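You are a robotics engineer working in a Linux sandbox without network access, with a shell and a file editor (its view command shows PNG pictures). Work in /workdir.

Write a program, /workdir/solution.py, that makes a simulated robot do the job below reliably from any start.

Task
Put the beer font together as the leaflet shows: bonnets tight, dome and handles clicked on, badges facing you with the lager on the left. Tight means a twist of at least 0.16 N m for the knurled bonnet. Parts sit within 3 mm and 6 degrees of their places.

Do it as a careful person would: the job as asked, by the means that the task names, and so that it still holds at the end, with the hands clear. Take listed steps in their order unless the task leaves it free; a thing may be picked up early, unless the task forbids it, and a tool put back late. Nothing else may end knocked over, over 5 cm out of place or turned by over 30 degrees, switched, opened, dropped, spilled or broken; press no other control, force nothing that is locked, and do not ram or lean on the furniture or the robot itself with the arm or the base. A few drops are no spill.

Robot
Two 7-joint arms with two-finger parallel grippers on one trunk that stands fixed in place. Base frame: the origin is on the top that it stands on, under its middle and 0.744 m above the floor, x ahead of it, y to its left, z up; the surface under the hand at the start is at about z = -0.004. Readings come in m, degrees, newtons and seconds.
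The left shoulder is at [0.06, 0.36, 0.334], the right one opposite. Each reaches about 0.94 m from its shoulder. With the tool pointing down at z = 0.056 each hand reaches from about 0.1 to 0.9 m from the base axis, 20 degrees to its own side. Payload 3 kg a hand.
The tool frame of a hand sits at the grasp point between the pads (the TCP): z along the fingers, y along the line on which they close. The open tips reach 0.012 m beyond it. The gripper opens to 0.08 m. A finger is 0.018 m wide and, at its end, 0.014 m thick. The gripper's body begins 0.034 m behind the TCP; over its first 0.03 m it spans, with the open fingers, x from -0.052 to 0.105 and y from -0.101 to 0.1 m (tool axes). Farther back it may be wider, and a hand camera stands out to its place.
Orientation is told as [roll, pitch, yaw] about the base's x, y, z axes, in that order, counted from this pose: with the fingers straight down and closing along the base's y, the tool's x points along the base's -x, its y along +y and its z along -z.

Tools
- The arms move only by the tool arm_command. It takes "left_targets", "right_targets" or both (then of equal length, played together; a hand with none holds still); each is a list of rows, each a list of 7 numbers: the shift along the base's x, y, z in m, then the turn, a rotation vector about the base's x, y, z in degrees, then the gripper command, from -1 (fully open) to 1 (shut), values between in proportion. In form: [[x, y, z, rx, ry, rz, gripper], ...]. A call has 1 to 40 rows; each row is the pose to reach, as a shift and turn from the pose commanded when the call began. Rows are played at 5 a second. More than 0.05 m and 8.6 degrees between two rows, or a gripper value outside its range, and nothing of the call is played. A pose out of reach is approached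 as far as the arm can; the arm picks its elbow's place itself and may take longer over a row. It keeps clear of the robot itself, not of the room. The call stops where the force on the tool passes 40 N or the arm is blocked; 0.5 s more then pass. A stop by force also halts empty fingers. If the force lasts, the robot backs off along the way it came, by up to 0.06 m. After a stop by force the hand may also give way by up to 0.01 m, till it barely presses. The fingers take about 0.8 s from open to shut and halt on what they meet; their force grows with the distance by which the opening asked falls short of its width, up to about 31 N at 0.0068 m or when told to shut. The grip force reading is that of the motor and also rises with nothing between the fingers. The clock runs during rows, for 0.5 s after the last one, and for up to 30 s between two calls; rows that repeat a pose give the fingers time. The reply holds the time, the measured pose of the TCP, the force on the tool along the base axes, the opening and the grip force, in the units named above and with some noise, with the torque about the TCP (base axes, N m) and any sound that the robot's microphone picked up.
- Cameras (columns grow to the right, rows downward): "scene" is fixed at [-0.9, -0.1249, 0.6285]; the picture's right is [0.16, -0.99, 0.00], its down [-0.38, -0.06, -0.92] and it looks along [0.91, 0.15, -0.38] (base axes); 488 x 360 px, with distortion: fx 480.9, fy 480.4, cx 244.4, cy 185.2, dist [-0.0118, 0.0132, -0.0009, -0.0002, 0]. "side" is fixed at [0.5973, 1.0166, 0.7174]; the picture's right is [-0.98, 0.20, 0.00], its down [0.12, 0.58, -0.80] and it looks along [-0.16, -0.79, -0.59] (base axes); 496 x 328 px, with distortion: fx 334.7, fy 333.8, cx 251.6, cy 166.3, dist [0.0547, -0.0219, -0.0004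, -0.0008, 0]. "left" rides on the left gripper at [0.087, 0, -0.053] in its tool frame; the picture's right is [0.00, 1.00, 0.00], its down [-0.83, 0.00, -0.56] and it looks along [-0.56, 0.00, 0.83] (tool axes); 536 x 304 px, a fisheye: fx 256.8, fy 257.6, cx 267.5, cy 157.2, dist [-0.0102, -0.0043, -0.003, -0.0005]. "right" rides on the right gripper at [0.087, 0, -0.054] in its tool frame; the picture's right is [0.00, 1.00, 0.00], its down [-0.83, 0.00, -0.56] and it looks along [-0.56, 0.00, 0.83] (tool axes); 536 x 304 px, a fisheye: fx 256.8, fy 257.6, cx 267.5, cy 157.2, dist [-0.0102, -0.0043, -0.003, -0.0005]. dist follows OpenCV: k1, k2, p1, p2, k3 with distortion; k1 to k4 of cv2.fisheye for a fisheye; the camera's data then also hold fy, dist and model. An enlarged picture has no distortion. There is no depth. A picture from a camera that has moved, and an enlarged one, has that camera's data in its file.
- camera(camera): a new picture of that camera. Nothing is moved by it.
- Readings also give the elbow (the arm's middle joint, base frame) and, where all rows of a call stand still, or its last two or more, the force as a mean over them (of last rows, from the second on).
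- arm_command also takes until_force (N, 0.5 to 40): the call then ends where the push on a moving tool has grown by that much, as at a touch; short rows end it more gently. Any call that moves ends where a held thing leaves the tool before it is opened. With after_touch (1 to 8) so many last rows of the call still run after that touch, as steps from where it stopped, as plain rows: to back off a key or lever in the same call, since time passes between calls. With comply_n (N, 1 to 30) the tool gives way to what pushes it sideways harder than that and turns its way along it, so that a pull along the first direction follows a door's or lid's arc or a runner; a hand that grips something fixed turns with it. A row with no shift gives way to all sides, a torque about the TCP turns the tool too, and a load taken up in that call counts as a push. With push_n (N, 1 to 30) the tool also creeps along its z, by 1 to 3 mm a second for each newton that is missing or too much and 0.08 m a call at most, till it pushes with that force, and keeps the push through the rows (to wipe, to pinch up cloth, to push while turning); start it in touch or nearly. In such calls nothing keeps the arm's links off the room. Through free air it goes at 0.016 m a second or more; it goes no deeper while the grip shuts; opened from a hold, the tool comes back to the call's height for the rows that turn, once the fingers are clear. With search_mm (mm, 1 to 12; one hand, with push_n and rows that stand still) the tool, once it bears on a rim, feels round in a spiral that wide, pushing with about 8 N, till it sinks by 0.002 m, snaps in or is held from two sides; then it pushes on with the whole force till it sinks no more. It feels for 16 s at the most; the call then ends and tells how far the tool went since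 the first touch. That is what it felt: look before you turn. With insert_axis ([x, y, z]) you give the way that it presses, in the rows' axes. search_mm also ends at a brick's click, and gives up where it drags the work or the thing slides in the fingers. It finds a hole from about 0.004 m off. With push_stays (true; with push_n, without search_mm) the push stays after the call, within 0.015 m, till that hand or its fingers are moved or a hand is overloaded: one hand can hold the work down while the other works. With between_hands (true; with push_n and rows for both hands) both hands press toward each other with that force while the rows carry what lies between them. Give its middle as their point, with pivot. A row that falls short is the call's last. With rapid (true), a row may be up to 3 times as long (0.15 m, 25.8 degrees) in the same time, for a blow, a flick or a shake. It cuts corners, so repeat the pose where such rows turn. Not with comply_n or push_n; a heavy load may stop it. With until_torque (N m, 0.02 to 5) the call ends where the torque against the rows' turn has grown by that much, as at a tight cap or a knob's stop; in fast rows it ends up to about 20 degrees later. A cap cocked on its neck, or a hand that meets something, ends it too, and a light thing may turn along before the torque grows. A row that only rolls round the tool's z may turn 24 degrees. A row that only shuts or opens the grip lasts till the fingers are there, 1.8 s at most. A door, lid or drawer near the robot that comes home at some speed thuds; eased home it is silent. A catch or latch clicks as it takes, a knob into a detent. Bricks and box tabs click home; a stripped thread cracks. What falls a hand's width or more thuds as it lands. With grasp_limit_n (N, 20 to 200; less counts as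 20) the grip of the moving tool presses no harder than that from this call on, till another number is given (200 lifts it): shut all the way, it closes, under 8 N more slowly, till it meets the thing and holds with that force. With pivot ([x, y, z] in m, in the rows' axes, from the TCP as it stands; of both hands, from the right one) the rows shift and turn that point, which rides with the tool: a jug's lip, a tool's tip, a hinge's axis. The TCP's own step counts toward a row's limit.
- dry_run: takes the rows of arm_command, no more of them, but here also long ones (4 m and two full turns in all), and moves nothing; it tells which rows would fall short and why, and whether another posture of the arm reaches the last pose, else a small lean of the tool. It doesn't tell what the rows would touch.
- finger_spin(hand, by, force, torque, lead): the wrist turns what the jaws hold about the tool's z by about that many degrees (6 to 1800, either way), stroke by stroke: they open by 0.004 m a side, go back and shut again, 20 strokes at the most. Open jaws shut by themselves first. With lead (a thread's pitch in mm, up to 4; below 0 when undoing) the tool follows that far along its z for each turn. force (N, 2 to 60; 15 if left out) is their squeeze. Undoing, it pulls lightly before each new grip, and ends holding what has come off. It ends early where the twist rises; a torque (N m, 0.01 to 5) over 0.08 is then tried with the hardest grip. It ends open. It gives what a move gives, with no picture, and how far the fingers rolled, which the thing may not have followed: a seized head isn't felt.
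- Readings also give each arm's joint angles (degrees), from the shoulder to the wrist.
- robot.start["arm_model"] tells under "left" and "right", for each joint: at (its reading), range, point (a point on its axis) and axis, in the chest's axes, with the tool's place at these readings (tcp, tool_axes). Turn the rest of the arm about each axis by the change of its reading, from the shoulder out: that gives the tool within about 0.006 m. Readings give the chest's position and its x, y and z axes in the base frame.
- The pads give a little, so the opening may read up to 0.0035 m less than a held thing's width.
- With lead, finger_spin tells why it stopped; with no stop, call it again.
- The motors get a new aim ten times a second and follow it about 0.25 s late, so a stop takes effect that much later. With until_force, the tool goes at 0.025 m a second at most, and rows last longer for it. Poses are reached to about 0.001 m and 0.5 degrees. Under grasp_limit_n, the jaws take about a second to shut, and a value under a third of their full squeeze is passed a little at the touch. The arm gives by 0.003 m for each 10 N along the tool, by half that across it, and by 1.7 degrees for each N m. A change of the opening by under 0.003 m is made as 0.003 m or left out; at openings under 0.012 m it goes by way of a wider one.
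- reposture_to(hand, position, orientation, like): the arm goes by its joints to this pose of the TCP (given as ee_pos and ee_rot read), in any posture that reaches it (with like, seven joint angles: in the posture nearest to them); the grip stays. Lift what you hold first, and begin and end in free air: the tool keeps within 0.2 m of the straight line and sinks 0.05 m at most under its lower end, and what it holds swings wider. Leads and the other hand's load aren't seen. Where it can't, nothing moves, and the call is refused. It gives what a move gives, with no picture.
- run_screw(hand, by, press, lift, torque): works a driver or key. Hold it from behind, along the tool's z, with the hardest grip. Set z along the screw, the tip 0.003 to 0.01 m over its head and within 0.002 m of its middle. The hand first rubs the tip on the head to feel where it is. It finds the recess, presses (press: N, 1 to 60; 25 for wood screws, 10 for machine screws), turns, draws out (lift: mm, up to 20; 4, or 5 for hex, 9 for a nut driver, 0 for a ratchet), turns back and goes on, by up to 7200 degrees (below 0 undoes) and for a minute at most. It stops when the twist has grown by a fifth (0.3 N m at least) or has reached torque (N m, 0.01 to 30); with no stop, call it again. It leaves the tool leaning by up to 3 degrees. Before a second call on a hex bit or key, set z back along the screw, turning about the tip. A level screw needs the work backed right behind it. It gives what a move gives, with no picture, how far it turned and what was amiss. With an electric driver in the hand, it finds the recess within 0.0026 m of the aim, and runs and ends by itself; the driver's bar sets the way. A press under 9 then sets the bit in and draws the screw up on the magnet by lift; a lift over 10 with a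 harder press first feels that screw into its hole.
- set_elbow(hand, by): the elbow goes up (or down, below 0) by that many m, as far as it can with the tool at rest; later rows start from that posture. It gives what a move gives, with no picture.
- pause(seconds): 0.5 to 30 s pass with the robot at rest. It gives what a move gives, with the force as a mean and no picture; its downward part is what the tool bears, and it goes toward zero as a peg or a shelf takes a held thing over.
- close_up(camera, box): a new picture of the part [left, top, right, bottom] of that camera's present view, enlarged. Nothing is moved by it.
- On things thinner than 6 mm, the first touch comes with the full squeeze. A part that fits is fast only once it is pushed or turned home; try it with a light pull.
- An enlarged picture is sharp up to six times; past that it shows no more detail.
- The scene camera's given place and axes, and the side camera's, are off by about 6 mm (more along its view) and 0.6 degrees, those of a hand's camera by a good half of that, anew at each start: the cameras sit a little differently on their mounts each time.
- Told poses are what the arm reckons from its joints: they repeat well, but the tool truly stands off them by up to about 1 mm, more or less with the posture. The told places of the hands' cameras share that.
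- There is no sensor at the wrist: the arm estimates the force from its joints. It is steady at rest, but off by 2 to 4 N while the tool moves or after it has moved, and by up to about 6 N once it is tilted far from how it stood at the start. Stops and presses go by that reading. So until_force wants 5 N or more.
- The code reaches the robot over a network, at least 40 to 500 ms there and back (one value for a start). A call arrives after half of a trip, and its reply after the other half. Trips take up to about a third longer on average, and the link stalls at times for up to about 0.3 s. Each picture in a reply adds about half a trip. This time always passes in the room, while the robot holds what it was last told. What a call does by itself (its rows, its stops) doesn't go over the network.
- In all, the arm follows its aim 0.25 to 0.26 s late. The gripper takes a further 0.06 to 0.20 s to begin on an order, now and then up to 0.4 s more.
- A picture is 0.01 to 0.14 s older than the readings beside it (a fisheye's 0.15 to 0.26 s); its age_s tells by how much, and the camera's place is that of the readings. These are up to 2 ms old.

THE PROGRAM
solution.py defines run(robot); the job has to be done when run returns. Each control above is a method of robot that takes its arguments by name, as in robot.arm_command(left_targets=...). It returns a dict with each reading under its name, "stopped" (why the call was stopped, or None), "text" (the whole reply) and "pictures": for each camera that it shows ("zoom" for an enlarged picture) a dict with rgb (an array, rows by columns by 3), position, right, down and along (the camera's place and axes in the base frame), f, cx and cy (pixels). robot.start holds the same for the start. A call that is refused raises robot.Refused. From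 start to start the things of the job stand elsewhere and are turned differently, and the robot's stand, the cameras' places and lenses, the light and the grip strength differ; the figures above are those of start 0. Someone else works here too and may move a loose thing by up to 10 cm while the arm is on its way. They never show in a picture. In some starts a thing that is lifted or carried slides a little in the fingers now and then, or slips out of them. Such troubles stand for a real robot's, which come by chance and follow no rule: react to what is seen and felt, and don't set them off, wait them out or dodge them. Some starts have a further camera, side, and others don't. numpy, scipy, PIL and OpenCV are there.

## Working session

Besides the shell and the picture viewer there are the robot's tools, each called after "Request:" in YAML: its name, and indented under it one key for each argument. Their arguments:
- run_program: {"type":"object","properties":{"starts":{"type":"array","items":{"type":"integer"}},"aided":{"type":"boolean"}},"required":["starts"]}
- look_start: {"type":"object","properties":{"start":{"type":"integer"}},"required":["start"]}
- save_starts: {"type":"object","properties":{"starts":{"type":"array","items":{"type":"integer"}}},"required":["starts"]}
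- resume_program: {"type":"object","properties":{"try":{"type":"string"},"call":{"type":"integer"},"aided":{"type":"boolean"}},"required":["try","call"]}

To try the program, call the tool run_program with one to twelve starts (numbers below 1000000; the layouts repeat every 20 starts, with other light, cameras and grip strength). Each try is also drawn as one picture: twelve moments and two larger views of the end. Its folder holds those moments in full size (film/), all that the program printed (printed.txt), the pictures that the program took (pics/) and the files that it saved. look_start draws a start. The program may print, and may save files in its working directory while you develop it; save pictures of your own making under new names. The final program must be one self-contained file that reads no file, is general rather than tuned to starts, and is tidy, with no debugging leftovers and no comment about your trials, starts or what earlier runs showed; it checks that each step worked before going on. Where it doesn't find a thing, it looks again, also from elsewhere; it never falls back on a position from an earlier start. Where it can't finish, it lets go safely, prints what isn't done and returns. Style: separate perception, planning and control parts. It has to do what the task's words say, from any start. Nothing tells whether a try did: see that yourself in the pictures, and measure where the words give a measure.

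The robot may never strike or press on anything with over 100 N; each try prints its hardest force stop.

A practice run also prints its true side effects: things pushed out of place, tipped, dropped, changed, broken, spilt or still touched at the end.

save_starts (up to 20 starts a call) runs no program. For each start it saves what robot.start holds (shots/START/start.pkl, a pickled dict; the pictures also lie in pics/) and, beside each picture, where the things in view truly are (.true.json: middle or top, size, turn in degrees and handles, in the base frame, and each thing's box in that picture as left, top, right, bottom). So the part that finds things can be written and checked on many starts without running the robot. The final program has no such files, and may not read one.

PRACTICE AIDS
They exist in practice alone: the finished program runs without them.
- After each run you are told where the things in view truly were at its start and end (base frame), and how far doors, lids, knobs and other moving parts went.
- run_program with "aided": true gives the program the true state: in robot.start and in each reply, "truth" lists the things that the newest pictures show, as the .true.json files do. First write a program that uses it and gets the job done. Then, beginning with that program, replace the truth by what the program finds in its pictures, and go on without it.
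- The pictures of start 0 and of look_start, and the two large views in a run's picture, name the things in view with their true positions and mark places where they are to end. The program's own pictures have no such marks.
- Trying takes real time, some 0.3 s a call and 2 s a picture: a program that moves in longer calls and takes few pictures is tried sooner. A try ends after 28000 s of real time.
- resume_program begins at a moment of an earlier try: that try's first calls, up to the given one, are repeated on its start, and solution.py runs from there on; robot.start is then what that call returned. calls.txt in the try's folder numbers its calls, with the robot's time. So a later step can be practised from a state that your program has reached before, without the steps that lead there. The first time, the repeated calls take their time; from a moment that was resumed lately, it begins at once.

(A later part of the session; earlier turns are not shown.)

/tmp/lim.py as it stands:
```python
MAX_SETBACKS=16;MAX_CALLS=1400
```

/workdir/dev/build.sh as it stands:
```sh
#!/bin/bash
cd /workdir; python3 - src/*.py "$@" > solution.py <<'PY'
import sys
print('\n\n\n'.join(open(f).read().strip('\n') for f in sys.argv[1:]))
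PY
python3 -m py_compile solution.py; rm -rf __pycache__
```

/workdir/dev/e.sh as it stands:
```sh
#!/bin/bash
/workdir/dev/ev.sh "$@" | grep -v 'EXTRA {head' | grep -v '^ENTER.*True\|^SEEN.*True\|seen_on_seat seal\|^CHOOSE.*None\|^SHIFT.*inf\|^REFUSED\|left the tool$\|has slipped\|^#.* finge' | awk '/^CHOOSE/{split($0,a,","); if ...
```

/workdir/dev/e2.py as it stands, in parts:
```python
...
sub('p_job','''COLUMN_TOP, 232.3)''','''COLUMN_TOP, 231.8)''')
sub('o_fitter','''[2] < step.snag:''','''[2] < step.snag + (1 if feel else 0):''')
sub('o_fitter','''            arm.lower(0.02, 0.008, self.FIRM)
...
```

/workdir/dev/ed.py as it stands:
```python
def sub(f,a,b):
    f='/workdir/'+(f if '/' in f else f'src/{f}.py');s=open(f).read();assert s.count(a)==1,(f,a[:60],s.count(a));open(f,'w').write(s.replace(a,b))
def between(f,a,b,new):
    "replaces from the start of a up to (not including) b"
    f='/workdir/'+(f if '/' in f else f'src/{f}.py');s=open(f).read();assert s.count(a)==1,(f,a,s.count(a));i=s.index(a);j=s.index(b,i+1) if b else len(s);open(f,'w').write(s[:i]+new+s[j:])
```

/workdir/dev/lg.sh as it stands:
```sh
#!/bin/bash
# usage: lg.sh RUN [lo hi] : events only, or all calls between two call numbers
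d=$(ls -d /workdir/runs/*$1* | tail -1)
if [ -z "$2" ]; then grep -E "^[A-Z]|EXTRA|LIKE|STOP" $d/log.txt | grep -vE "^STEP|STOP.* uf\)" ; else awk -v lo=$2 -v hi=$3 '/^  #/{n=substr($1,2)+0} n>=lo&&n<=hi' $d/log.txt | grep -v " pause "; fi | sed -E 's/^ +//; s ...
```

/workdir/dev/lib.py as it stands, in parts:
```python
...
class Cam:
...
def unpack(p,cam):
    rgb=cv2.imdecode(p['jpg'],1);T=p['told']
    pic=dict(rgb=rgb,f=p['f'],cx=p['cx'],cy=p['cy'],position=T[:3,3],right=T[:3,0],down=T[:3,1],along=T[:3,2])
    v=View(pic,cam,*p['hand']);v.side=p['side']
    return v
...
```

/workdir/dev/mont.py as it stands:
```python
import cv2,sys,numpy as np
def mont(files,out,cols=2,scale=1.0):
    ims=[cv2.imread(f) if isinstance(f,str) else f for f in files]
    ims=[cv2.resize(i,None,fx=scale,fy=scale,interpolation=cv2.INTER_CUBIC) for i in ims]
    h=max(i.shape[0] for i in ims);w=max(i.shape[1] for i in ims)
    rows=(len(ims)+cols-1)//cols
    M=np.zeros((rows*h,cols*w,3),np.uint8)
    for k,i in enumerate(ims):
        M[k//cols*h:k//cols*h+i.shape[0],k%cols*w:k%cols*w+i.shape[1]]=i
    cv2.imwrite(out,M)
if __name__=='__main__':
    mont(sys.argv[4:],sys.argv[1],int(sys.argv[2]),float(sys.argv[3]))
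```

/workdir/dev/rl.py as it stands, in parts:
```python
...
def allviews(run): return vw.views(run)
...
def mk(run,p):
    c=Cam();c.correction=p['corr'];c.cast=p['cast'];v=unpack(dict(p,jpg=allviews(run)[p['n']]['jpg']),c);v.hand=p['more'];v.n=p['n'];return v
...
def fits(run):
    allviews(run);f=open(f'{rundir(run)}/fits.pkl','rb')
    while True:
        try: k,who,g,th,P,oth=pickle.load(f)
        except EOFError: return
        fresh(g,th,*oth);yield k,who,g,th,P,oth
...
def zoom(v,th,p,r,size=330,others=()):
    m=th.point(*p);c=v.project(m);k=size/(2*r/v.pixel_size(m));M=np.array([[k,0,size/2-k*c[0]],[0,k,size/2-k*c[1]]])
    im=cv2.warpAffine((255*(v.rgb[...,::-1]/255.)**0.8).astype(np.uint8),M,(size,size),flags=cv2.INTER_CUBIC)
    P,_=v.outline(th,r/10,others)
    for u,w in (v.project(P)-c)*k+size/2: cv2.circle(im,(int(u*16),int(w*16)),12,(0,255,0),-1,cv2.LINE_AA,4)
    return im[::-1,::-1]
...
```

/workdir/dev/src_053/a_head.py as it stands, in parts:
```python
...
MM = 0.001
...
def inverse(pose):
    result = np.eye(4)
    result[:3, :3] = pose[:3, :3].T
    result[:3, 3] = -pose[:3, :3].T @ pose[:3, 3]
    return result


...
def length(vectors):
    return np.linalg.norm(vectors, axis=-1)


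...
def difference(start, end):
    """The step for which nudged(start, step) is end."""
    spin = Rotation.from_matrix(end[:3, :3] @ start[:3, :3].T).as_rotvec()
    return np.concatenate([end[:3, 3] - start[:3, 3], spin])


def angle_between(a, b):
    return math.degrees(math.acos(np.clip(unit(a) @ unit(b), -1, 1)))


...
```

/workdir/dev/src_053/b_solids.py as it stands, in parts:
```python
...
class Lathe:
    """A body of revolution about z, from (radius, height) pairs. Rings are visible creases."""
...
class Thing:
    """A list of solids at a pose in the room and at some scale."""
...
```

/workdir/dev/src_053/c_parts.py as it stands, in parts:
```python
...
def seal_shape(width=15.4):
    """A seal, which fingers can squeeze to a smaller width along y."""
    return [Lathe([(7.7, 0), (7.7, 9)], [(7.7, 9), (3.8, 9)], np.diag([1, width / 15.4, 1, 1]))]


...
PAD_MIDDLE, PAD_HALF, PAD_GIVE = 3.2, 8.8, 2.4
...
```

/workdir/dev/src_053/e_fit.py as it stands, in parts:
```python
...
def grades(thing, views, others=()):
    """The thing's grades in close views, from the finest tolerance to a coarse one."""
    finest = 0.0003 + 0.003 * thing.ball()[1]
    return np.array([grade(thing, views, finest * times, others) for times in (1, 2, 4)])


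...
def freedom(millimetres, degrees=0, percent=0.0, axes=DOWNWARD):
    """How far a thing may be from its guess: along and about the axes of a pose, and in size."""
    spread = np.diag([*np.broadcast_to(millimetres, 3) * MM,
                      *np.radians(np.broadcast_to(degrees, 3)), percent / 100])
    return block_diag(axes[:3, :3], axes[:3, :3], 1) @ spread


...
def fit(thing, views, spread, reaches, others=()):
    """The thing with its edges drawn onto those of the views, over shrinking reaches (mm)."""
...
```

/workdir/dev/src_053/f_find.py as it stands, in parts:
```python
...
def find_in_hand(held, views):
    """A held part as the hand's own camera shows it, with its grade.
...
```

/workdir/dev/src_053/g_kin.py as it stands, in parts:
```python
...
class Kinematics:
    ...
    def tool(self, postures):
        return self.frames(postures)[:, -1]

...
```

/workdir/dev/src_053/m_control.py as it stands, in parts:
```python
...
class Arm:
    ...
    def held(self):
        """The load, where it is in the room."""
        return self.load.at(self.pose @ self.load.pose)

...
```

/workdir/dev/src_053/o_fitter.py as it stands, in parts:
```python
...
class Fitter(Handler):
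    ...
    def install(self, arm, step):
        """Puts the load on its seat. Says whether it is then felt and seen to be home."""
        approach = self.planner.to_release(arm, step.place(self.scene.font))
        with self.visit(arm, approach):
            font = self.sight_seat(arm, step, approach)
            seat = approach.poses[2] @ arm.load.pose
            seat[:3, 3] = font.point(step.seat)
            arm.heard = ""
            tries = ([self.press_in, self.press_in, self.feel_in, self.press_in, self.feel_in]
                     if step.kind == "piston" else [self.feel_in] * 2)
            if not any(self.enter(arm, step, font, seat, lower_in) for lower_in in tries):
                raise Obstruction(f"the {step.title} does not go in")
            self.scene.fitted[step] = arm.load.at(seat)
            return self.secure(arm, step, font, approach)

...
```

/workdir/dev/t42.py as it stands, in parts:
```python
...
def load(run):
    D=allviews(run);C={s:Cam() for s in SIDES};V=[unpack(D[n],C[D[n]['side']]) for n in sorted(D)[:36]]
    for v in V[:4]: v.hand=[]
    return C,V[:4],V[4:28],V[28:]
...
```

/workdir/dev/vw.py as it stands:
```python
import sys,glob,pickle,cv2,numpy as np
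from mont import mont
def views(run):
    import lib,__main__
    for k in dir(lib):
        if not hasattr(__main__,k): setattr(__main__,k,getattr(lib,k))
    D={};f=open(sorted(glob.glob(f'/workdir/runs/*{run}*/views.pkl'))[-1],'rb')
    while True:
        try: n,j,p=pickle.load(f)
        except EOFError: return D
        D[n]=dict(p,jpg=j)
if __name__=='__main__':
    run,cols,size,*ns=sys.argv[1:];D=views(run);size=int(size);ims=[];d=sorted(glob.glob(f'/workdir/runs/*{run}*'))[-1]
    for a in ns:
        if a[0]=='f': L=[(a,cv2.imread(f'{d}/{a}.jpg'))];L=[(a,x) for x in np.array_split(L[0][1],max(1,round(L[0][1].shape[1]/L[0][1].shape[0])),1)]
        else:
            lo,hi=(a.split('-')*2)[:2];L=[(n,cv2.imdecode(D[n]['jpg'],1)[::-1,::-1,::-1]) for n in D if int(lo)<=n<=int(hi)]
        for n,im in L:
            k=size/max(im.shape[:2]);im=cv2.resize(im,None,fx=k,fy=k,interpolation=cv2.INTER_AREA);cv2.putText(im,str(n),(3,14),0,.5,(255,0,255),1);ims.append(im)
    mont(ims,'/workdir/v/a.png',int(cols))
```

```bash
cd /workdir/dev; cat > t85.py <<'E'
from rl import *
import __main__,lib
for k in dir(lib):
    if not hasattr(__main__,k): setattr(__main__,k,getattr(lib,k))
ims=[]
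for run in ('054_start132','054_start126','054_start121'):
  for k,who,g,th,P,oth in fits(run):
    if g.kind=='seal' and who=='check_load':
        v=mk(run,P[0]);t=Thing('seal',seal_shape((v.opening/MM+PAD_GIVE)/th.scale),th.pose,th.scale)
        ims.append(zoom(v,t,(0,0,4.5),0.016,300));print(run,k,v.opening,th.scale,(inverse(v.tool)@th.pose)[:3,3]*1e3,angle_between(th.axis,-v.tool[:3,2]),grades(t,[v]).round(2))
cv2.imwrite('/workdir/v/a.jpg',np.vstack([np.hstack(ims[i:i+4]) for i in range(0,12,4)]))
E
python3 t85.py
```

```text
054_start132 16 0.0118 1.0593726396105039 [-0.778  0.641 16.193] 0.12849658549205145 [0.52 0.48 0.42]
054_start132 18 0.0118 1.080750323685128 [-0.844  0.539 15.984] 0.13668030047712892 [0.36 0.38 0.21]
054_start132 33 0.0118 1.0648030409955562 [ 4.17  -0.137 17.571] 22.912655042490687 [0.31 0.37 0.4 ]
054_start132 35 0.0115 1.0920294498443115 [ 3.472 -0.166 17.875] 19.694847787008133 [0.2  0.33 0.37]
054_start126 16 0.0115 1.0327951629428997 [ 0.09   0.021 15.813] 0.12988971430272567 [0.39 0.43 0.35]
054_start126 18 0.0115 1.0526035133846667 [ 0.    -0.177 16.899] 0.15510477517663693 [0.41 0.41 0.25]
054_start126 31 0.0115 1.0405388151218462 [ 3.259  0.322 17.079] 20.401068735561445 [0.48 0.58 0.6 ]
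054_start126 33 0.0115 1.0551360011880742 [ 3.251 -0.264 17.281] 20.39754761145349 [0.46 0.47 0.33]
054_start121 13 0.011 1.0045679919647983 [ 0.141  0.026 15.672] 0.34929426993513935 [0.64 0.6  0.44]
054_start121 15 0.011 1.0044782852792657 [-0.055 -0.017 15.691] 0.5054169193021519 [0.54 0.45 0.24]
054_start121 28 0.0113 0.991275025518952 [ 1.448 -0.152 18.546] 9.943819253654107 [0.32 0.38 0.42]
054_start121 30 0.0113 1.006689453565361 [ 1.381  0.192 18.855] 9.626898577799922 [0.41 0.48 0.32]
```

View /workdir/v/a.jpg

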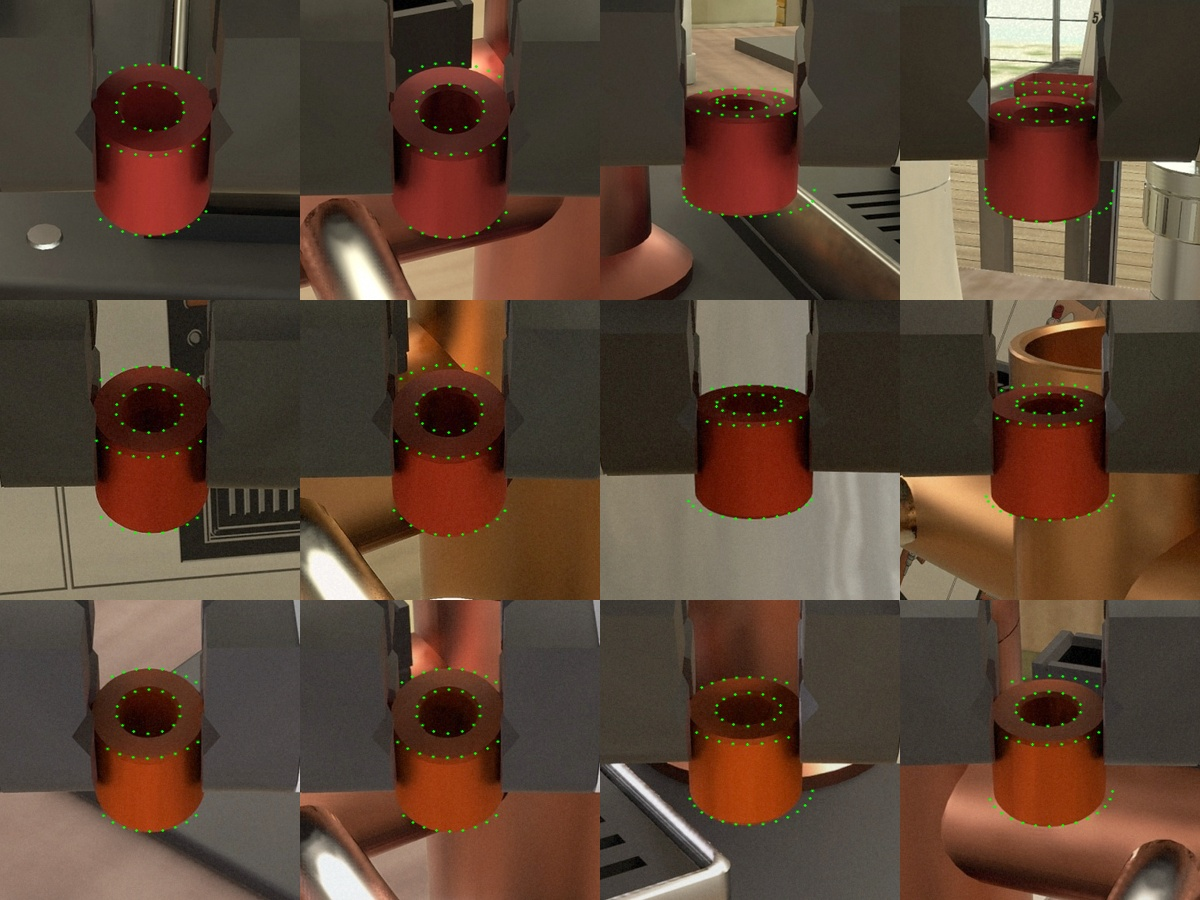

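```bash
cd /workdir/dev; grep -n "PAD_GIVE" ../src/*.py; cat > t86.py <<'E'
from rl import *
import __main__,lib
for k in dir(lib):
    if not hasattr(__main__,k): setattr(__main__,k,getattr(lib,k))
C=[]
for d in sorted(glob.glob('/workdir/runs/0[45]*/fits.pkl')):
  run=d.split('/')[-2]
  if run<'043': continue
  try:
    for k,who,g,th,P,oth in fits(run):
      if g.kind=='seal' and who=='check_load':
        C.append((run,k,g,th,dict(P[0],jpg=allviews(run)[P[0]['n']]['jpg'])))
  except Exception as e: print(run,repr(e))
  allviews.cache_clear()
pickle.dump(C,open('/tmp/seals.pkl','wb'));print(len(C))
E
python3 t86.py
cat > t87.py <<'E'
from rl import *
import __main__,lib
for k in dir(lib):
    if not hasattr(__main__,k): setattr(__main__,k,getattr(lib,k))
C=pickle.load(open('/tmp/seals.pkl','rb'))
def view(p):
    c=Cam();c.correction=p['corr'];c.cast=p['cast'];v=unpack(p,c);v.hand=p['more'];return v
if __name__=='__main__':
  R={}
  for run,k,g,th,p in C[::4]:
    v=view(p)
    for dw in (-.5,0,.5,1,1.5,2):
      for sx,h in ((1,9),(1.04,9),(.96,9),(1,8.6),(1,9.4)):
        if (sx,h)!=(1,9) and dw!=.5: continue
        S=[Lathe([(7.7,0),(7.7,h)],[(7.7,h),(3.8,h)],np.diag([sx,(v.opening/MM+dw)/g.scale/15.4,1,1]))]
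        t=fit(Thing('seal',S,th.pose,g.scale),[v],freedom((.6,1,1),(2,1.5,1),0.01,v.tool),(1.4,.8,.7,.4))
        R.setdefault((dw,sx,h),[]).append(grades(t,[v]).mean())
  for k,x in R.items(): print(k,np.mean(x).round(3),np.percentile(x,10).round(3))
E
python3 t87.py
```

```text
../src/c_parts.py:159:PAD_MIDDLE, PAD_HALF, PAD_GIVE = 3.2, 8.8, 2.4
../src/f_find.py:207:        held = Thing("seal", seal_shape((views[0].opening / MM + PAD_GIVE) / held.scale),
160
(-0.5, 1, 9) 0.489 0.407
(0, 1, 9) 0.554 0.474
(0.5, 1, 9) 0.562 0.46
(0.5, 1.04, 9) 0.546 0.438
(0.5, 0.96, 9) 0.563 0.485
(0.5, 1, 8.6) 0.551 0.471
(0.5, 1, 9.4) 0.534 0.443
(1, 1, 9) 0.547 0.43
(1.5, 1, 9) 0.507 0.394
(2, 1, 9) 0.469 0.367
```

```bash
cd /workdir/dev; cat > t88.py <<'E'
from t87 import *
R={}
for run,k,g,th,p in C[::3]:
    v=view(p)
    for r,ri,h in [(r,ri,h) for r in (7.3,7.5,7.7) for ri in (3.5,3.8,4.1) for h in (8.6,9)]:
        S=[Lathe([(r,0),(r,h)],[(r,h),(ri,h)],np.diag([1,(v.opening/MM+.3)/g.scale/(2*r),1,1]))]
        t=fit(Thing('seal',S,th.pose,g.scale),[v],freedom((.6,1,1),(2,1.5,1),0.01,v.tool),(1.4,.8,.7,.4))
        R.setdefault((r,ri,h),[]).append(grades(t,[v]).mean())
for k,x in sorted(R.items(),key=lambda a:-np.mean(a[1]))[:8]: print(k,np.mean(x).round(3),np.percentile(x,10).round(3))
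E
python3 t88.py; python3 - <<'E'
from ed import *
sub('f_find','''        held = Thing("seal", seal_shape((views[0].opening / MM + PAD_GIVE) / held.scale),
                     held.pose, held.scale)''','''        held = Thing("seal", seal_shape((views[0].opening / MM + 0.3) / held.scale),
                     held.pose, held.scale)''')
sub('c_parts','PAD_MIDDLE, PAD_HALF, PAD_GIVE = 3.2, 8.8, 2.4','PAD_MIDDLE, PAD_HALF = 3.2, 8.8')
E
cat lib.py | head -20; cat > t89.py <<'E'
from t87 import *
ims=[];A=[]
for run,k,g,th,p in C:
    v=view(p);s,t=find_in_hand(g,[v]);R=v.tool[:3,:3]
    d=difference(g.pose,t.pose);o=difference(g.pose,th.pose)
    A.append([s,*(d[:3]@R*1e3),np.degrees(d[3:]@R)[1],t.scale/g.scale])
    if s<.42 or abs(A[-1][4])>4 or length(d[:3])>.0018 or '132' in run:
        print(run,k,np.round(A[-1],2),'old',(o[:3]@R*1e3).round(1),np.degrees(o[3:]@R)[1].round(1),round(angle_between(g.axis,-v.tool[:3,2])));ims.append(zoom(v,t,(0,0,4.5),0.014,200))
print(np.mean(A,0).round(3),np.std(A,0).round(3))
ims+=[ims[0]*0]*(-len(ims)%7)
cv2.imwrite('/workdir/v/a.jpg',np.vstack([np.hstack(ims[i:i+7]) for i in range(0,len(ims),7)]))
E
python3 t89.py
```

```text
(7.7, 4.1, 9) 0.542 0.457
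(7.5, 4.1, 9) 0.539 0.44
(7.5, 3.8, 9) 0.536 0.438
(7.3, 3.8, 9) 0.532 0.44
(7.7, 3.8, 9) 0.532 0.448
(7.3, 4.1, 9) 0.528 0.422
(7.3, 3.5, 9) 0.524 0.431
(7.5, 3.5, 9) 0.52 0.428
import os
os.environ["OMP_NUM_THREADS"]=os.environ["OPENBLAS_NUM_THREADS"]="1"
import glob,os
for _f in sorted(glob.glob('/workdir/src/*.py')):
    exec(compile(open(_f).read(),_f,'exec'),globals())
import pickle
from mont import mont
class Cam:
    def __init__(s): s.correction=np.eye(4);s.cast=np.array([1,.9,.8])
def draw(view,things,spacing=1.5e-3,scale=1,flip=True,color=(0,255,0)):
    im=cv2.resize(view.rgb[...,::-1],None,fx=scale,fy=scale,interpolation=cv2.INTER_CUBIC)
    for t in things:
        P,_=view.outline(t,spacing)
        for u,v in (view.project(P)+0.5)*scale-0.5:
            cv2.circle(im,(int(u*16),int(v*16)),8,color,-1,cv2.LINE_AA,4)
    return im[::-1,::-1].copy() if flip else im
def unpack(p,cam):
    rgb=cv2.imdecode(p['jpg'],1);T=p['told']
    pic=dict(rgb=rgb,f=p['f'],cx=p['cx'],cy=p['cy'],position=T[:3,3],right=T[:3,0],down=T[:3,1],along=T[:3,2])
    v=View(pic,cam,*p['hand']);v.side=p['side']
043_start88 28 [0.51 0.03 0.11 2.48 0.09 1.01] old [-0.2  0.2  2.6] 0.0 20
043_start90 34 [0.53 0.22 0.15 2.19 0.3  0.99] old [-0.   0.2  2.1] -0.2 10
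046_start27 43 [0.31 0.02 0.27 0.21 0.26 1.  ] old [ 0.7  0.1 -0. ] 2.7 0
046_start47 48 [ 0.42  0.01 -0.04  0.38  0.14  0.99] old [-0.  -0.1  0.1] 0.1 0
047_start107 47 [ 0.41  0.07 -0.26  0.22  0.25  1.  ] old [-0.1 -0.3  0.2] 0.2 0
047_start87 44 [ 0.32 -0.06 -0.08  0.22 -0.2   0.99] old [-0.3 -0.4  0.3] -0.2 0
048_start102 35 [ 0.4   0.11 -0.45  0.56 -0.09  1.  ] old [ 0.1 -0.4  0.2] -0.2 0
050_start115 15 [ 0.42 -0.01  0.65  0.16 -0.1   1.  ] old [-0.1  0.6  0.1] 0.1 0
050_start117 24 [ 0.41 -0.18  0.06  0.86 -0.25  0.99] old [-0.4 -0.3  0.9] -0.2 0
050_start118 17 [ 0.36  0.01  0.02  0.29 -0.2   0.99] old [ 0.  -0.1  0. ] -0.1 0
054_start127 3 [0.51 2.28 0.27 2.24 2.45 1.  ] old [-0.2 -0.   3.9] 0.2 25
054_start127 55 [ 0.32  0.02  0.09  0.03 -0.14  1.  ] old [-0.2 -0.1  0.1] -0.2 0
054_start132 16 [ 0.53  0.72  0.35 -0.21  2.32  1.  ] old [-0.3  0.6  0.3] -0.1 0
054_start132 18 [ 0.42 -0.05 -0.16  0.07  0.54  0.99] old [-0.1 -0.1 -0.2] 0.2 0
054_start132 33 [0.56 0.52 0.76 0.14 2.57 0.97] old [ 0.7 -0.1  0.1] 2.9 20
054_start132 35 [ 0.34 -0.36  0.57  0.86  0.18  0.98] old [-0.7 -0.   0.3] -3.2 23
054_start140 35 [ 0.47  0.46 -0.11  2.32  0.1   1.  ] old [ 0.2 -0.4  2.4] -0.1 10
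[ 0.53  -0.003  0.033  0.172  0.213  0.995] [0.082 0.282 0.257 0.563 0.535 0.007]
```

View /workdir/v/a.jpg

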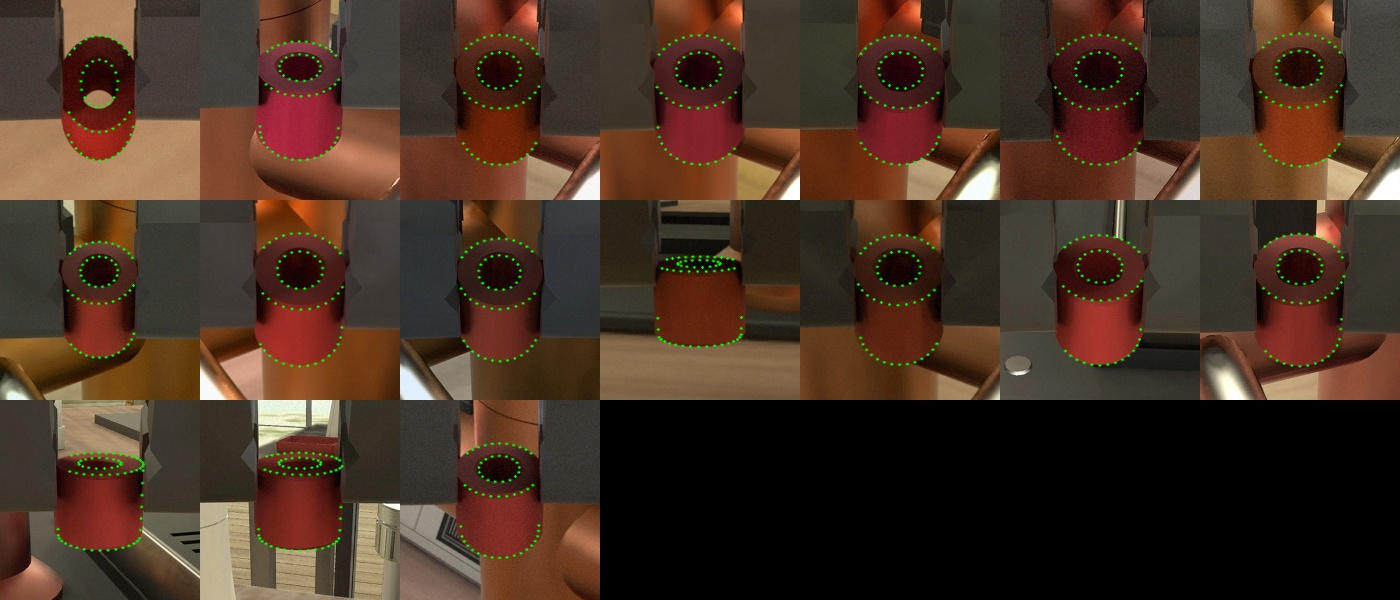

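```bash
cd /workdir; sed -i 's/\[(7.7, 9), (3.8, 9)\], np.diag/[(7.7, 9), (3.9, 9)], np.diag/' src/c_parts.py; for s in 121 123 124 126 127 134 140; do echo == $s; grep "ENTER.*piston" runs/054_start$s/log.txt | awk '{printf "%s %s; ", $2,$4}'; echo; dev/e.sh 054_start$s | grep -v "ENTER.*piston" | head -24; done
```

```text
== 121
left True; right False; right True; 
== 054_start121
FIT1 inspect tray g0.14>0.23 m0.19
 tray is not where it was
SEEK tray 8 [(0.39,[229,177,6],1.0)]
#171 l 3x[0,0,0] push_n=8 search_mm=2.5 insert_axis=[0,0,-1] [284.9,-37.2,38.4] F [-0.8,-2.2,1.8] w 15.2 43.7  STOP row 3 (left hand): it sank a
FIT11 seen_on_seat grid g-0.05>0.32 m0.32
SHIFT seal 9.85 (left,1.875,[0.13,-0.15,-0.01])
CHOOSE @290 right seal (left,tilt,-10,1.88,5.41,0.03)
#462 r 3x[0,0,0] push_n=10 search_mm=4 insert_axis=[0,0,-1] [392.8,-33.3,250.7] F [-1.6,1.9,0.8] w 52.0 43.5  STOP row 3 (right hand): it sank a
READ True
SHIFT handle 12.30 (right,(5.86),[0.52,-0.31,0.01])
CHOOSE @585 right handle (right,tilt,130,5.87,1.28,0.041)
== 123
left True; right True; 
== 054_start123
#100 l 3x[0,0,0] push_n=8 search_mm=4 insert_axis=[0,0,-1] [259.8,77.6,23.5] F [-2,3.6,1.2] w 3.2 34.7  STOP row 3 (left hand): it sank and be
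#149 r 3x[0,0,0] push_n=8 search_mm=2.5 insert_axis=[0,0,-1] [306.2,141.9,38.2] F [-1.3,1.8,1.2] w 16.1 35.0  STOP row 3 (right hand): it sank a
FASTEN left bonnet False
SEEN left bonnet (False,[0.3,-0.29,2.9],)
MEND bonnet right 0.0 1.75
SEEN left bonnet (False,[0.06,0.02,3.46],)
SHIFT seal 15.16 (left,6,[0.46,0.54,-0.01])
CHOOSE @298 right seal (left,tilt,50,6,5.09,0.03)
FASTEN right bonnet False
MEND bonnet left 0.0 2.02
SEEN right bonnet (False,[0.15,0.27,2.98],)
READ True
== 124
left False; left True; right False; right True; 
== 054_start124
SHIFT handle 12.21 (left,(7.31),[0.1,-0.07,0.])
FIT2 check_load handle g-0.02>0.09 m0.10
FIT3 check_load handle g-0.03>0.12 m0.13
#127 r 3x[0,0,0] push_n=8 search_mm=4 insert_axis=[0,0,-1] [233.7,43.1,21.4] F [2.8,-0.7,-0.3] w 2.2 43.9  STOP row 3 (right hand): it sank and 
#172 r 3x[0,0,0] push_n=8 search_mm=2.5 insert_axis=[0,0,-1] [270.8,41,31.4] F [-1.6,-3,0.3] w 13.8 44.0  STOP row 3 (right hand): it sank a
FIT13 seen_on_seat grid g0.27>0.29 m0.29
FIT14 inspect seal g0.21>0.42 m0.01
 seal is not where it was
SEEK seal 8 [(0.81,[272,282,-2],1.0)]
FASTEN right bonnet False
SEEN right bonnet (False,[-0.08,-0.5,3.46],)
MEND bonnet left 0.0 0.92
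SEEN right bonnet (False,[-0.03,0.18,5.38],)
READ True
== 126
left True; right True; 
== 054_start126
SHIFT grid 13.53 (right,(1.12),[0.43,-0.12,-0.])
SHIFT grid 9.56 (left,(0.0),[0.43,-0.12,-0.])
FIT9 inspect grid g0.07>0.13 m0.03
 grid is not where it was
SEEK grid 8 [(0.46,[428,-66,6],1.0)]
SHIFT grid 10.05 (right,(0.0),[0.43,-0.12,-0.])
#220 l 3x[0,0,0] push_n=8 search_mm=2.5 insert_axis=[0,0,-1] [274.2,173.1,39.8] F [-1.1,-0.3,0.7] w 16.3 31.3  STOP row 3 (left hand): the force
SHIFT seal 11.53 (right,3.75,[0.46,0.,-0.])
CHOOSE @345 right seal (right,tilt,-20,3.75,5.06,0.03)
FASTEN right bonnet False
SEEN right bonnet (False,[0.37,0.05,4.01],)
MEND bonnet right 0.0 1.73
SEEN right bonnet (False,[0.07,0.16,4.12],)
READ True
#621 l 3x[0,0,0] push_n=10 search_mm=4 insert_axis=[0,0,-1] [348.8,188.2,283.6] F [-0.1,1,10.6] w 24.4 31.5  EXTRA {the left tool went since 
SHIFT handle 7.13 (left,(2.15),[0.27,-0.15,0.01])
== 127
left False; left True; right False; right False; right True; 
== 054_start127
SHIFT seal 22.24 (right,9,[0.37,-0.03,-0.])
SHIFT seal 27.45 (right,9,[0.46,-0.06,-0.])
SHIFT tray 14.36 (left,(0.0),[0.46,0.36,-0.])
SHIFT tray 14.06 (left,(0.0),[0.46,0.36,-0.])
 right arm has no room
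SHIFT tray 14.18 (left,(0.0),[0.46,0.36,-0.])
 tray has shifted too far in the fingers
SHIFT tray 14.03 (left,(0.0),[0.46,0.36,-0.])
#281 r 3x[0,0,0] push_n=8 search_mm=4 insert_axis=[0,0,-1] [126.9,144.3,29] F [-5.4,1.4,10.8] w 2.9 34.0  EXTRA {the right tool went since th
SHIFT grid 12.14 (left,(1.12),[0.37,-0.15,-0.])
CHOOSE @293 drip grid (right,tilt,28,1.12,3.28,0.031)
 right arm finds no way
SHIFT grid 12.09 (left,(1.12),[0.37,-0.15,-0.])
SHIFT grid 9.43 (left,(0.0),[0.37,-0.12,-0.])
#387 r 3x[0,0,0] push_n=8 search_mm=2.5 insert_axis=[0,0,-1] [177.9,138.9,41.8] F [-1.7,0.9,1.3] w 16.0 33.5  STOP row 3 (right hand): it sank a
FIT32 seen_on_seat grid g0.05>0.24 m0.24
FASTEN left bonnet False
SEEN left bonnet (False,[-0.04,0.16,3.44],)
MEND bonnet right 0.0 1.77
SEEN left bonnet (False,[-0.25,0.3,3.32],)
SHIFT piston 14.87 (left,(7.06),[0.3,-0.08,0.01])
CHOOSE @600 right piston (left,tilt,130,7.06,1.87,0.05)
#615 l 4x[3.8,-2.7,34.7] [143.6,-218.1,52.8] F [-1,-1.3,-2.1] w 0.0 26.1  STOP row 4 (left hand): the held thing left the tool; the commanded pose i
== 134
left False; left True; right True; 
== 054_start134
SHIFT tray 5.42 (right,(0.45),[0.52,0.03,-0.])
SHIFT grid 4.78 (right,(0.4),[0.52,0.03,-0.])
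#205 r 3x[0,0,0] push_n=8 search_mm=2.5 insert_axis=[0,0,-1] [242.1,101.5,39.5] F [-0.6,-2.8,1.4] w 14.2 36.2  STOP row 3 (right hand): it sank 
FASTEN right bonnet False
SEEN right bonnet (False,[0.32,-0.51,3.29],)
MEND bonnet left 0.0 1.24
SEEN right bonnet (False,[0.23,0.02,3.81],)
SHIFT dome 9.28 (right,3.75,[0.13,0.18,-0.])
CHOOSE @481 dome (right,tilt,-20,3.75,2.88,0.064)
READ True
CHOOSE @634 right handle (left,tilt,-60,2.75,1.84,0.031)
== 140
left False; left False; left True; right False; right False; right True; 
== 054_start140
SHIFT grid 16.55 (left,(1.6),[0.34,0.42,-0.])
SHIFT grid 15.10 (left,(0.72),[0.46,0.42,-0.])
FIT13 seen_on_seat grid g0.13>0.30 m0.30
#350 r 4x[0.3,-0,35] [471.9,36.2,46.2] F [0.4,-0.2,-1.6] w 22.7 0.1  STOP row 4 (right hand): the held thing left the tool; the commanded pose is 
SETBACK stopped in row 4 (right hand): the held thing left the tool; the commanded pose is now the measured one
SEEK bonnet 8 [(0.47,[472,36,3],1.0)]
SHIFT seal 10.91 (right,1.875,[0.4,-0.03,-0.])
CHOOSE @404 right seal (right,tilt,-10,1.88,6.62,0.023)
FASTEN right bonnet False
SEEN right bonnet (False,[-0.07,-0.18,4.49],)
MEND bonnet right 0.0 1.21
SEEN right bonnet (False,[0.4,-0.42,3.87],)
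READ True
#731 l 3x[0,0,0] push_n=10 search_mm=4 insert_axis=[0,0,-1] [338.3,202,270.2] F [0.9,-1.9,2.8] w 23.0 39.0  STOP row 3 (left hand): it sank an
SHIFT handle 7.79 (left,(2.3),[0.21,-0.18,0.01])
```

```bash
cd /workdir; for s in 123 124 126 127 134 140; do grep -E "CHOOSE.*bonnet|FASTEN.*bonnet|ENTER.*bonnet" runs/054_start$s/log.txt | cut -c1-70 | tr '\n' ';' | sed 's/bonnet//g; s/CHOOSE//g'; echo; done; W=230 M=1 dev/lg.sh 054_start126 216 224; n=$(grep -n "ENTER left piston" runs/054_start140/log.txt | head -1 | cut -d: -f1); sed -n "$((n-22)),$((n+32))p" runs/054_start140/log.txt | grep -v pause | sed -E 's/^ +//; s/t[0-9]+\/[0-9]+ //; s/arm_c //; s/M \[.*\] R \[[^]]*\]//; s/, /,/g' | cut -c1-105
```

```text
 @237 left  ('left', 'tilt', 20, 2.5, 0.08, 0.05) 19s;ENTER left  True [ 0.5  -0.12  2.74] ;FASTEN left  False;FASTEN left  True; @391 right  ('left', 'tilt', 20, 2.5, 1.19, 0.05) 8s;ENTER right  True [-0.08 -0.17  2.9 ] ;FASTEN right  False;FASTEN right  True;
 @295 left  ('right', 'tilt', 0, 0.0, 0.61, 0.046) 2s;ENTER left  True [-0.08 -0.36  4.74] ;FASTEN left  True; @444 right  ('left', 'tilt', 20, 2.5, 0.47, 0.046) 2s;ENTER right  True [-0.44 -0.19  4.68] ;FASTEN right  False;FASTEN right  True;
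 @305 left  ('right', 'tilt', 0, 0.0, 0.13, 0.05) 3s;ENTER left  True [-0.48  0.13  3.94] ;FASTEN left  True; @418 right  ('left', 'tilt', 10, 1.25, 0.41, 0.05) 4s;ENTER right  True [ 0.22 -0.23  4.68] ;FASTEN right  False;FASTEN right  True;
 @510 left  ('right', 'tilt', 10, 1.25, 0.99, 0.05) 11s;ENTER left  True [0.42 0.1  4.14] ;FASTEN left  False;FASTEN left  True; @778 right  ('left', 'tilt', 10, 1.25, 0.42, 0.05) 13s;ENTER right  True [ 0.5  -0.19  3.09] ;FASTEN right  False;FASTEN right  True;
 @317 left  ('right', 'tilt', 0, 0.0, 1.72, 0.047) 4s;ENTER left  True [-0.37  0.07  7.97] ;FASTEN left  True; @425 right  ('left', 'tilt', 10, 1.25, 0.61, 0.047) 2s;ENTER right  True [-0.09 -0.89  3.28] ;FASTEN right  False;FASTEN right  True;
 @339 left  ('right', 'tilt', 0, 0.0, 0.21, 0.048) 1s; @364 left  ('right', 'tilt', 0, 0.0, 0.16, 0.048) 1s;ENTER left  True [0.26 0.24 4.83] ;FASTEN left  True; @530 right  ('right', 'tilt', -10, 1.88, 1.13, 0.048) 4s;ENTER right  True [0.21 0.14 5.41] ;FASTEN right  False;FASTEN right  True;
#217 l 1x[-0.2,0.8,-11.8] uf=12 [271.4,173.2,57.6] F [1.4,-1.6,0.6] w 15.9 30.8 M [0.27,-0.15,-0.17] R [-0.2,39.1,98.2] 
#218 l 1x[0.1,0.2,-4.6] uf=12 [271.7,173.2,52.7] F [1.1,-2.2,0.0] w 15.9 31.0 M [0.23,-0.12,-0.2] R [-0.1,39.1,98.2] 
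#219 l 12x[0.0,0.0,-24.5] uf=7 [271.2,173.5,45.0] F [1.5,-1.2,0.8] w 16.3 30.8 M [0.28,0.12,-0.14] R [0.7,39.2,98.2] STOP row 6 (left uf) 
#220 l 3x[0.0,0.0,0.0] push_n=8 search_mm=2.5 insert_axis=[0,0,-1] [274.2,173.1,39.8] F [-1.1,-0.3,0.7] w 16.3 31.3 M [0.33,-0.19,-0.15] R [-0.1,39.0,97.9] STOP row 3 (left hand): the force on the tool passed its limit at 48 N (th
#221 l 6x[0.0,0.0,-11.3] uf=7 [274.2,173.2,39.8] F [0.3,-0.8,3.7] w 16.3 30.6 M [0.4,-0.29,-0.21] R [-0.1,39.1,97.9] STOP row 2 (left uf) 
ENTER drip grid True [1.65 1.92 -0.66] 
#222 l 2x[-1.6,0.1,1.0] [273.1,173.3,40.8] F [0.7,-1.9,0.8] w 16.3 31.6 M [0.17,-0.08,-0.31] R [-0.2,39.1,97.9] 
FASTEN drip grid True
#223 l 3x[0.0,0.0,0.0] [273.1,173.3,40.8] F [0.8,-1.9,1.4] w 31.1 0.1 M [0.19,-0.08,-0.32] R [-0.2,39.1,97.9] 
#224 l 4x[-2.6,22.0,27.0] uf=12 [270.0,194.3,67.5] F [1.0,-1.9,2.2] w 31.1 0.1 M [0.42,-0.09,-0.15] R [-0.2,39.5,98.4] 
#268 r 1x[0.0,0.0,-1.5] [335.3,200.1,264.3] F [-1.3,1.2,5.8] w 10.9 38.8     
#269 r 1x[0.0,0.0,-1.5] [335.2,200.4,263.7] F [-2.2,-1.6,7.2] w 10.9 39.5     
#270 r 1x[0.0,0.0,-1.5] [335.1,200.7,263.2] F [-4.0,-0.7,9.6] w 10.9 39.2     
#271 r 1x[0.0,-0.2,-1.5] [335.2,200.6,263.0] F [-2.6,-0.6,12.2] w 10.9 39.3     
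#272 r 1x[0.0,-0.1,-1.5] [335.9,199.5,257.7] F [-1.3,-2.8,6.4] w 10.9 39.2     
#273 r 1x[-0.4,0.4,-1.5] [335.4,199.7,256.4] F [-0.4,-3.0,8.1] w 10.9 39.6     
#274 r 1x[0.0,0.2,-1.5] [335.4,199.7,256.4] F [-1.5,-3.1,9.2] w 10.9 39.3     
#275 r 1x[0.0,0.2,-1.5] [335.5,200.4,255.6] F [-1.5,-2.5,11.4] w 10.9 39.0     
#276 r 1x[0.0,0.0,-1.5] [335.3,201.1,255.2] F [-0.8,-1.7,12.7] w 10.9 38.4     
#277 r 1x[0.0,-0.6,-1.5] [335.3,201.3,255.1] F [-1.3,-1.3,14.2] w 10.9 39.1     
#278 r 1x[0.0,-0.8,-1.5] [335.2,201.4,255.0] F [-1.2,0.0,17.4] w 10.9 39.0     
#279 r 1x[0.0,-0.9,-1.5] [335.2,201.4,254.9] F [-0.7,1.9,18.6] w 10.9 39.6     
#280 r 1x[0.0,-0.9,-1.5] [335.2,201.2,254.9] F [-1.9,3.5,21.7] w 10.9 39.5     
#281 r 1x[0.0,-0.7,-1.5] [335.1,200.9,254.8] F [-2.3,5.2,22.9] w 10.9 39.4     
#282 r 1x[0.0,-0.4,-1.5] [335.1,200.4,254.0] F [-0.9,5.7,24.2] w 10.9 39.0     
#283 r 1x[0.0,0.0,-1.5] [335.0,200.2,253.5] F [-1.0,5.0,24.9] w 10.9 38.9     
#284 r 1x[0.0,0.0,-1.5] [335.1,200.8,251.7] F [-1.4,4.3,26.1] w 11.2 38.9     
#285 r 1x[0.0,-0.3,-1.5] [335.2,200.8,251.6] F [-3.4,4.3,29.2] w 11.2 38.4     
#286 r 1x[0.0,-0.3,-1.5] [334.9,200.8,251.5] F [-3.3,5.9,30.4] w 11.2 39.2     
#287 r 1x[0.0,-0.3,-1.5] [335.0,201.1,251.3] F [-3.0,5.5,33.4] w 11.2 38.3     
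#288 r 5x[0.5,4.6,18.2] [335.1,200.6,251.4] F [-1.1,2.2,3.6] w 11.2 38.9     
#289 r 6x[0.0,0.0,34.8] [335.7,200.0,285.7] F [-0.1,-1.5,-0.6] w 11.2 39.1     
ENTER left piston False [ 0.32  0.24 47.46] 
FIT23 check_load piston tool-d [ 0.73  0.38 -2.28] [ 0.03 -0.23  0.  ] s1.025 g0.17>0.48 m0.43
LOAD 
#292 r 2x[0.1,0.9,-17.7] until_force=12 [335.3,200.2,267.7] F [-0.6,0.1,2.0] w 11.2 38.9     
#293 r 1x[0.0,0.9,-3.3] until_force=12 [335.7,201.9,263.9] F [-0.6,-0.4,2.1] w 11.2 39.0     
#294 r 19x[0.0,0.0,-40.1] until_force=7 [335.6,201.7,251.2] F [-0.5,-1.0,2.3] w 11.2 38.8    STOP row 10 
#295 r 1x[0.0,-0.3,-1.5] [335.4,201.7,251.2] F [-0.5,-0.3,3.6] w 11.2 39.1     
#296 r 1x[0.0,-0.3,-1.5] [335.3,201.5,251.2] F [-1.1,0.0,7.4] w 11.2 39.0     
#297 r 1x[0.0,-0.1,-1.5] [335.3,201.5,251.2] F [-1.3,-0.4,9.0] w 11.2 38.7     
#298 r 1x[0.0,-0.1,-1.5] [335.3,201.5,251.2] F [-2.1,-1.3,12.5] w 11.2 38.4     
#299 r 1x[0.0,-0.1,-1.5] [335.5,201.8,251.1] F [-1.9,-1.2,14.2] w 11.2 38.9     
#300 r 1x[0.0,-0.4,-1.5] [335.4,201.8,250.9] F [-1.9,-0.1,16.8] w 11.2 38.7     
#301 r 1x[0.0,-0.4,-1.5] [335.4,201.9,250.8] F [-2.3,-0.7,18.9] w 11.2 39.0     
#302 r 1x[0.0,-0.5,-1.5] [335.4,202.0,250.7] F [-4.3,-1.6,20.9] w 11.2 39.3     
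#303 r 1x[0.0,-0.6,-1.5] [335.3,201.9,250.7] F [-4.5,-0.2,24.2] w 11.2 39.0     
#304 r 1x[0.0,-0.5,-1.5] [335.2,201.7,250.6] F [-3.9,2.0,25.4] w 11.2 39.2     
#305 r 1x[0.0,-0.3,-1.5] [335.2,201.8,250.5] F [-4.3,1.3,29.1] w 11.2 38.6     
#306 r 1x[0.0,-0.4,-1.5] [334.9,202.0,250.3] F [-4.1,3.1,30.1] w 11.2 39.7     
#307 r 1x[0.1,-0.6,-1.5] [335.0,202.1,250.2] F [-3.7,2.8,31.7] w 11.2 38.7     
#308 r 5x[-0.4,4.6,18.5] [335.3,200.8,247.5] F [-0.7,-1.4,-7.3] w 11.2 39.0     
#309 r 6x[0.0,0.0,34.2] [335.6,201.5,284.6] F [-1.3,-1.1,-0.9] w 11.2 38.8     
ENTER left piston False [-0.26  0.62 48.02] 
FIT24 check_load piston tool-d [-0.16 -0.09 -1.21] [-0.03 -0.31 -0.  ] s1.006 g0.21>0.45 m0.42
LOAD 
#312 r 2x[-0.1,-0.1,-17.1] until_force=12 [335.3,201.4,267.5] F [0.0,-0.6,0.1] w 11.2 39.4     
#313 r 1x[-0.0,-0.5,-4.1] until_force=12 [335.4,200.3,263.3] F [0.0,-0.9,0.6] w 11.2 39.0     
#314 r 19x[0.0,0.0,-40.1] until_force=7 [335.5,201.1,244.2] F [0.4,-0.3,-3.3] w 11.2 39.4    STOP row 12 
ENTER left piston True [0.01 0.2  8.91] 
#315 r 1x[0.0,0.0,0.0] [335.5,201.1,244.2] F [0.2,-0.7,-4.2] w 11.2 39.2     
#316 r 1x[0.0,0.0,-1.5] [335.5,201.1,244.2] F [-0.1,-1.1,-0.9] w 11.2 39.0     
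#317 r 1x[0.0,0.0,-1.5] [335.5,201.1,244.2] F [-0.1,-1.0,2.7] w 11.2 39.1     
```

```bash
cd /workdir/dev; python3 - <<'E'
from ed import *
sub('o_fitter','''            tries = ([self.press_in, self.press_in, self.feel_in, self.press_in, self.feel_in]
                     if step.kind == "piston" else [self.feel_in] * 2)
''','''            tries = ([self.press_in, self.feel_in] * 3 if step.kind == "piston"
                     else [self.feel_in] * 2)
''')
E
cd ..; dev/build.sh /tmp/lim.py dev/dbg.py
```

```text
(no output)
```

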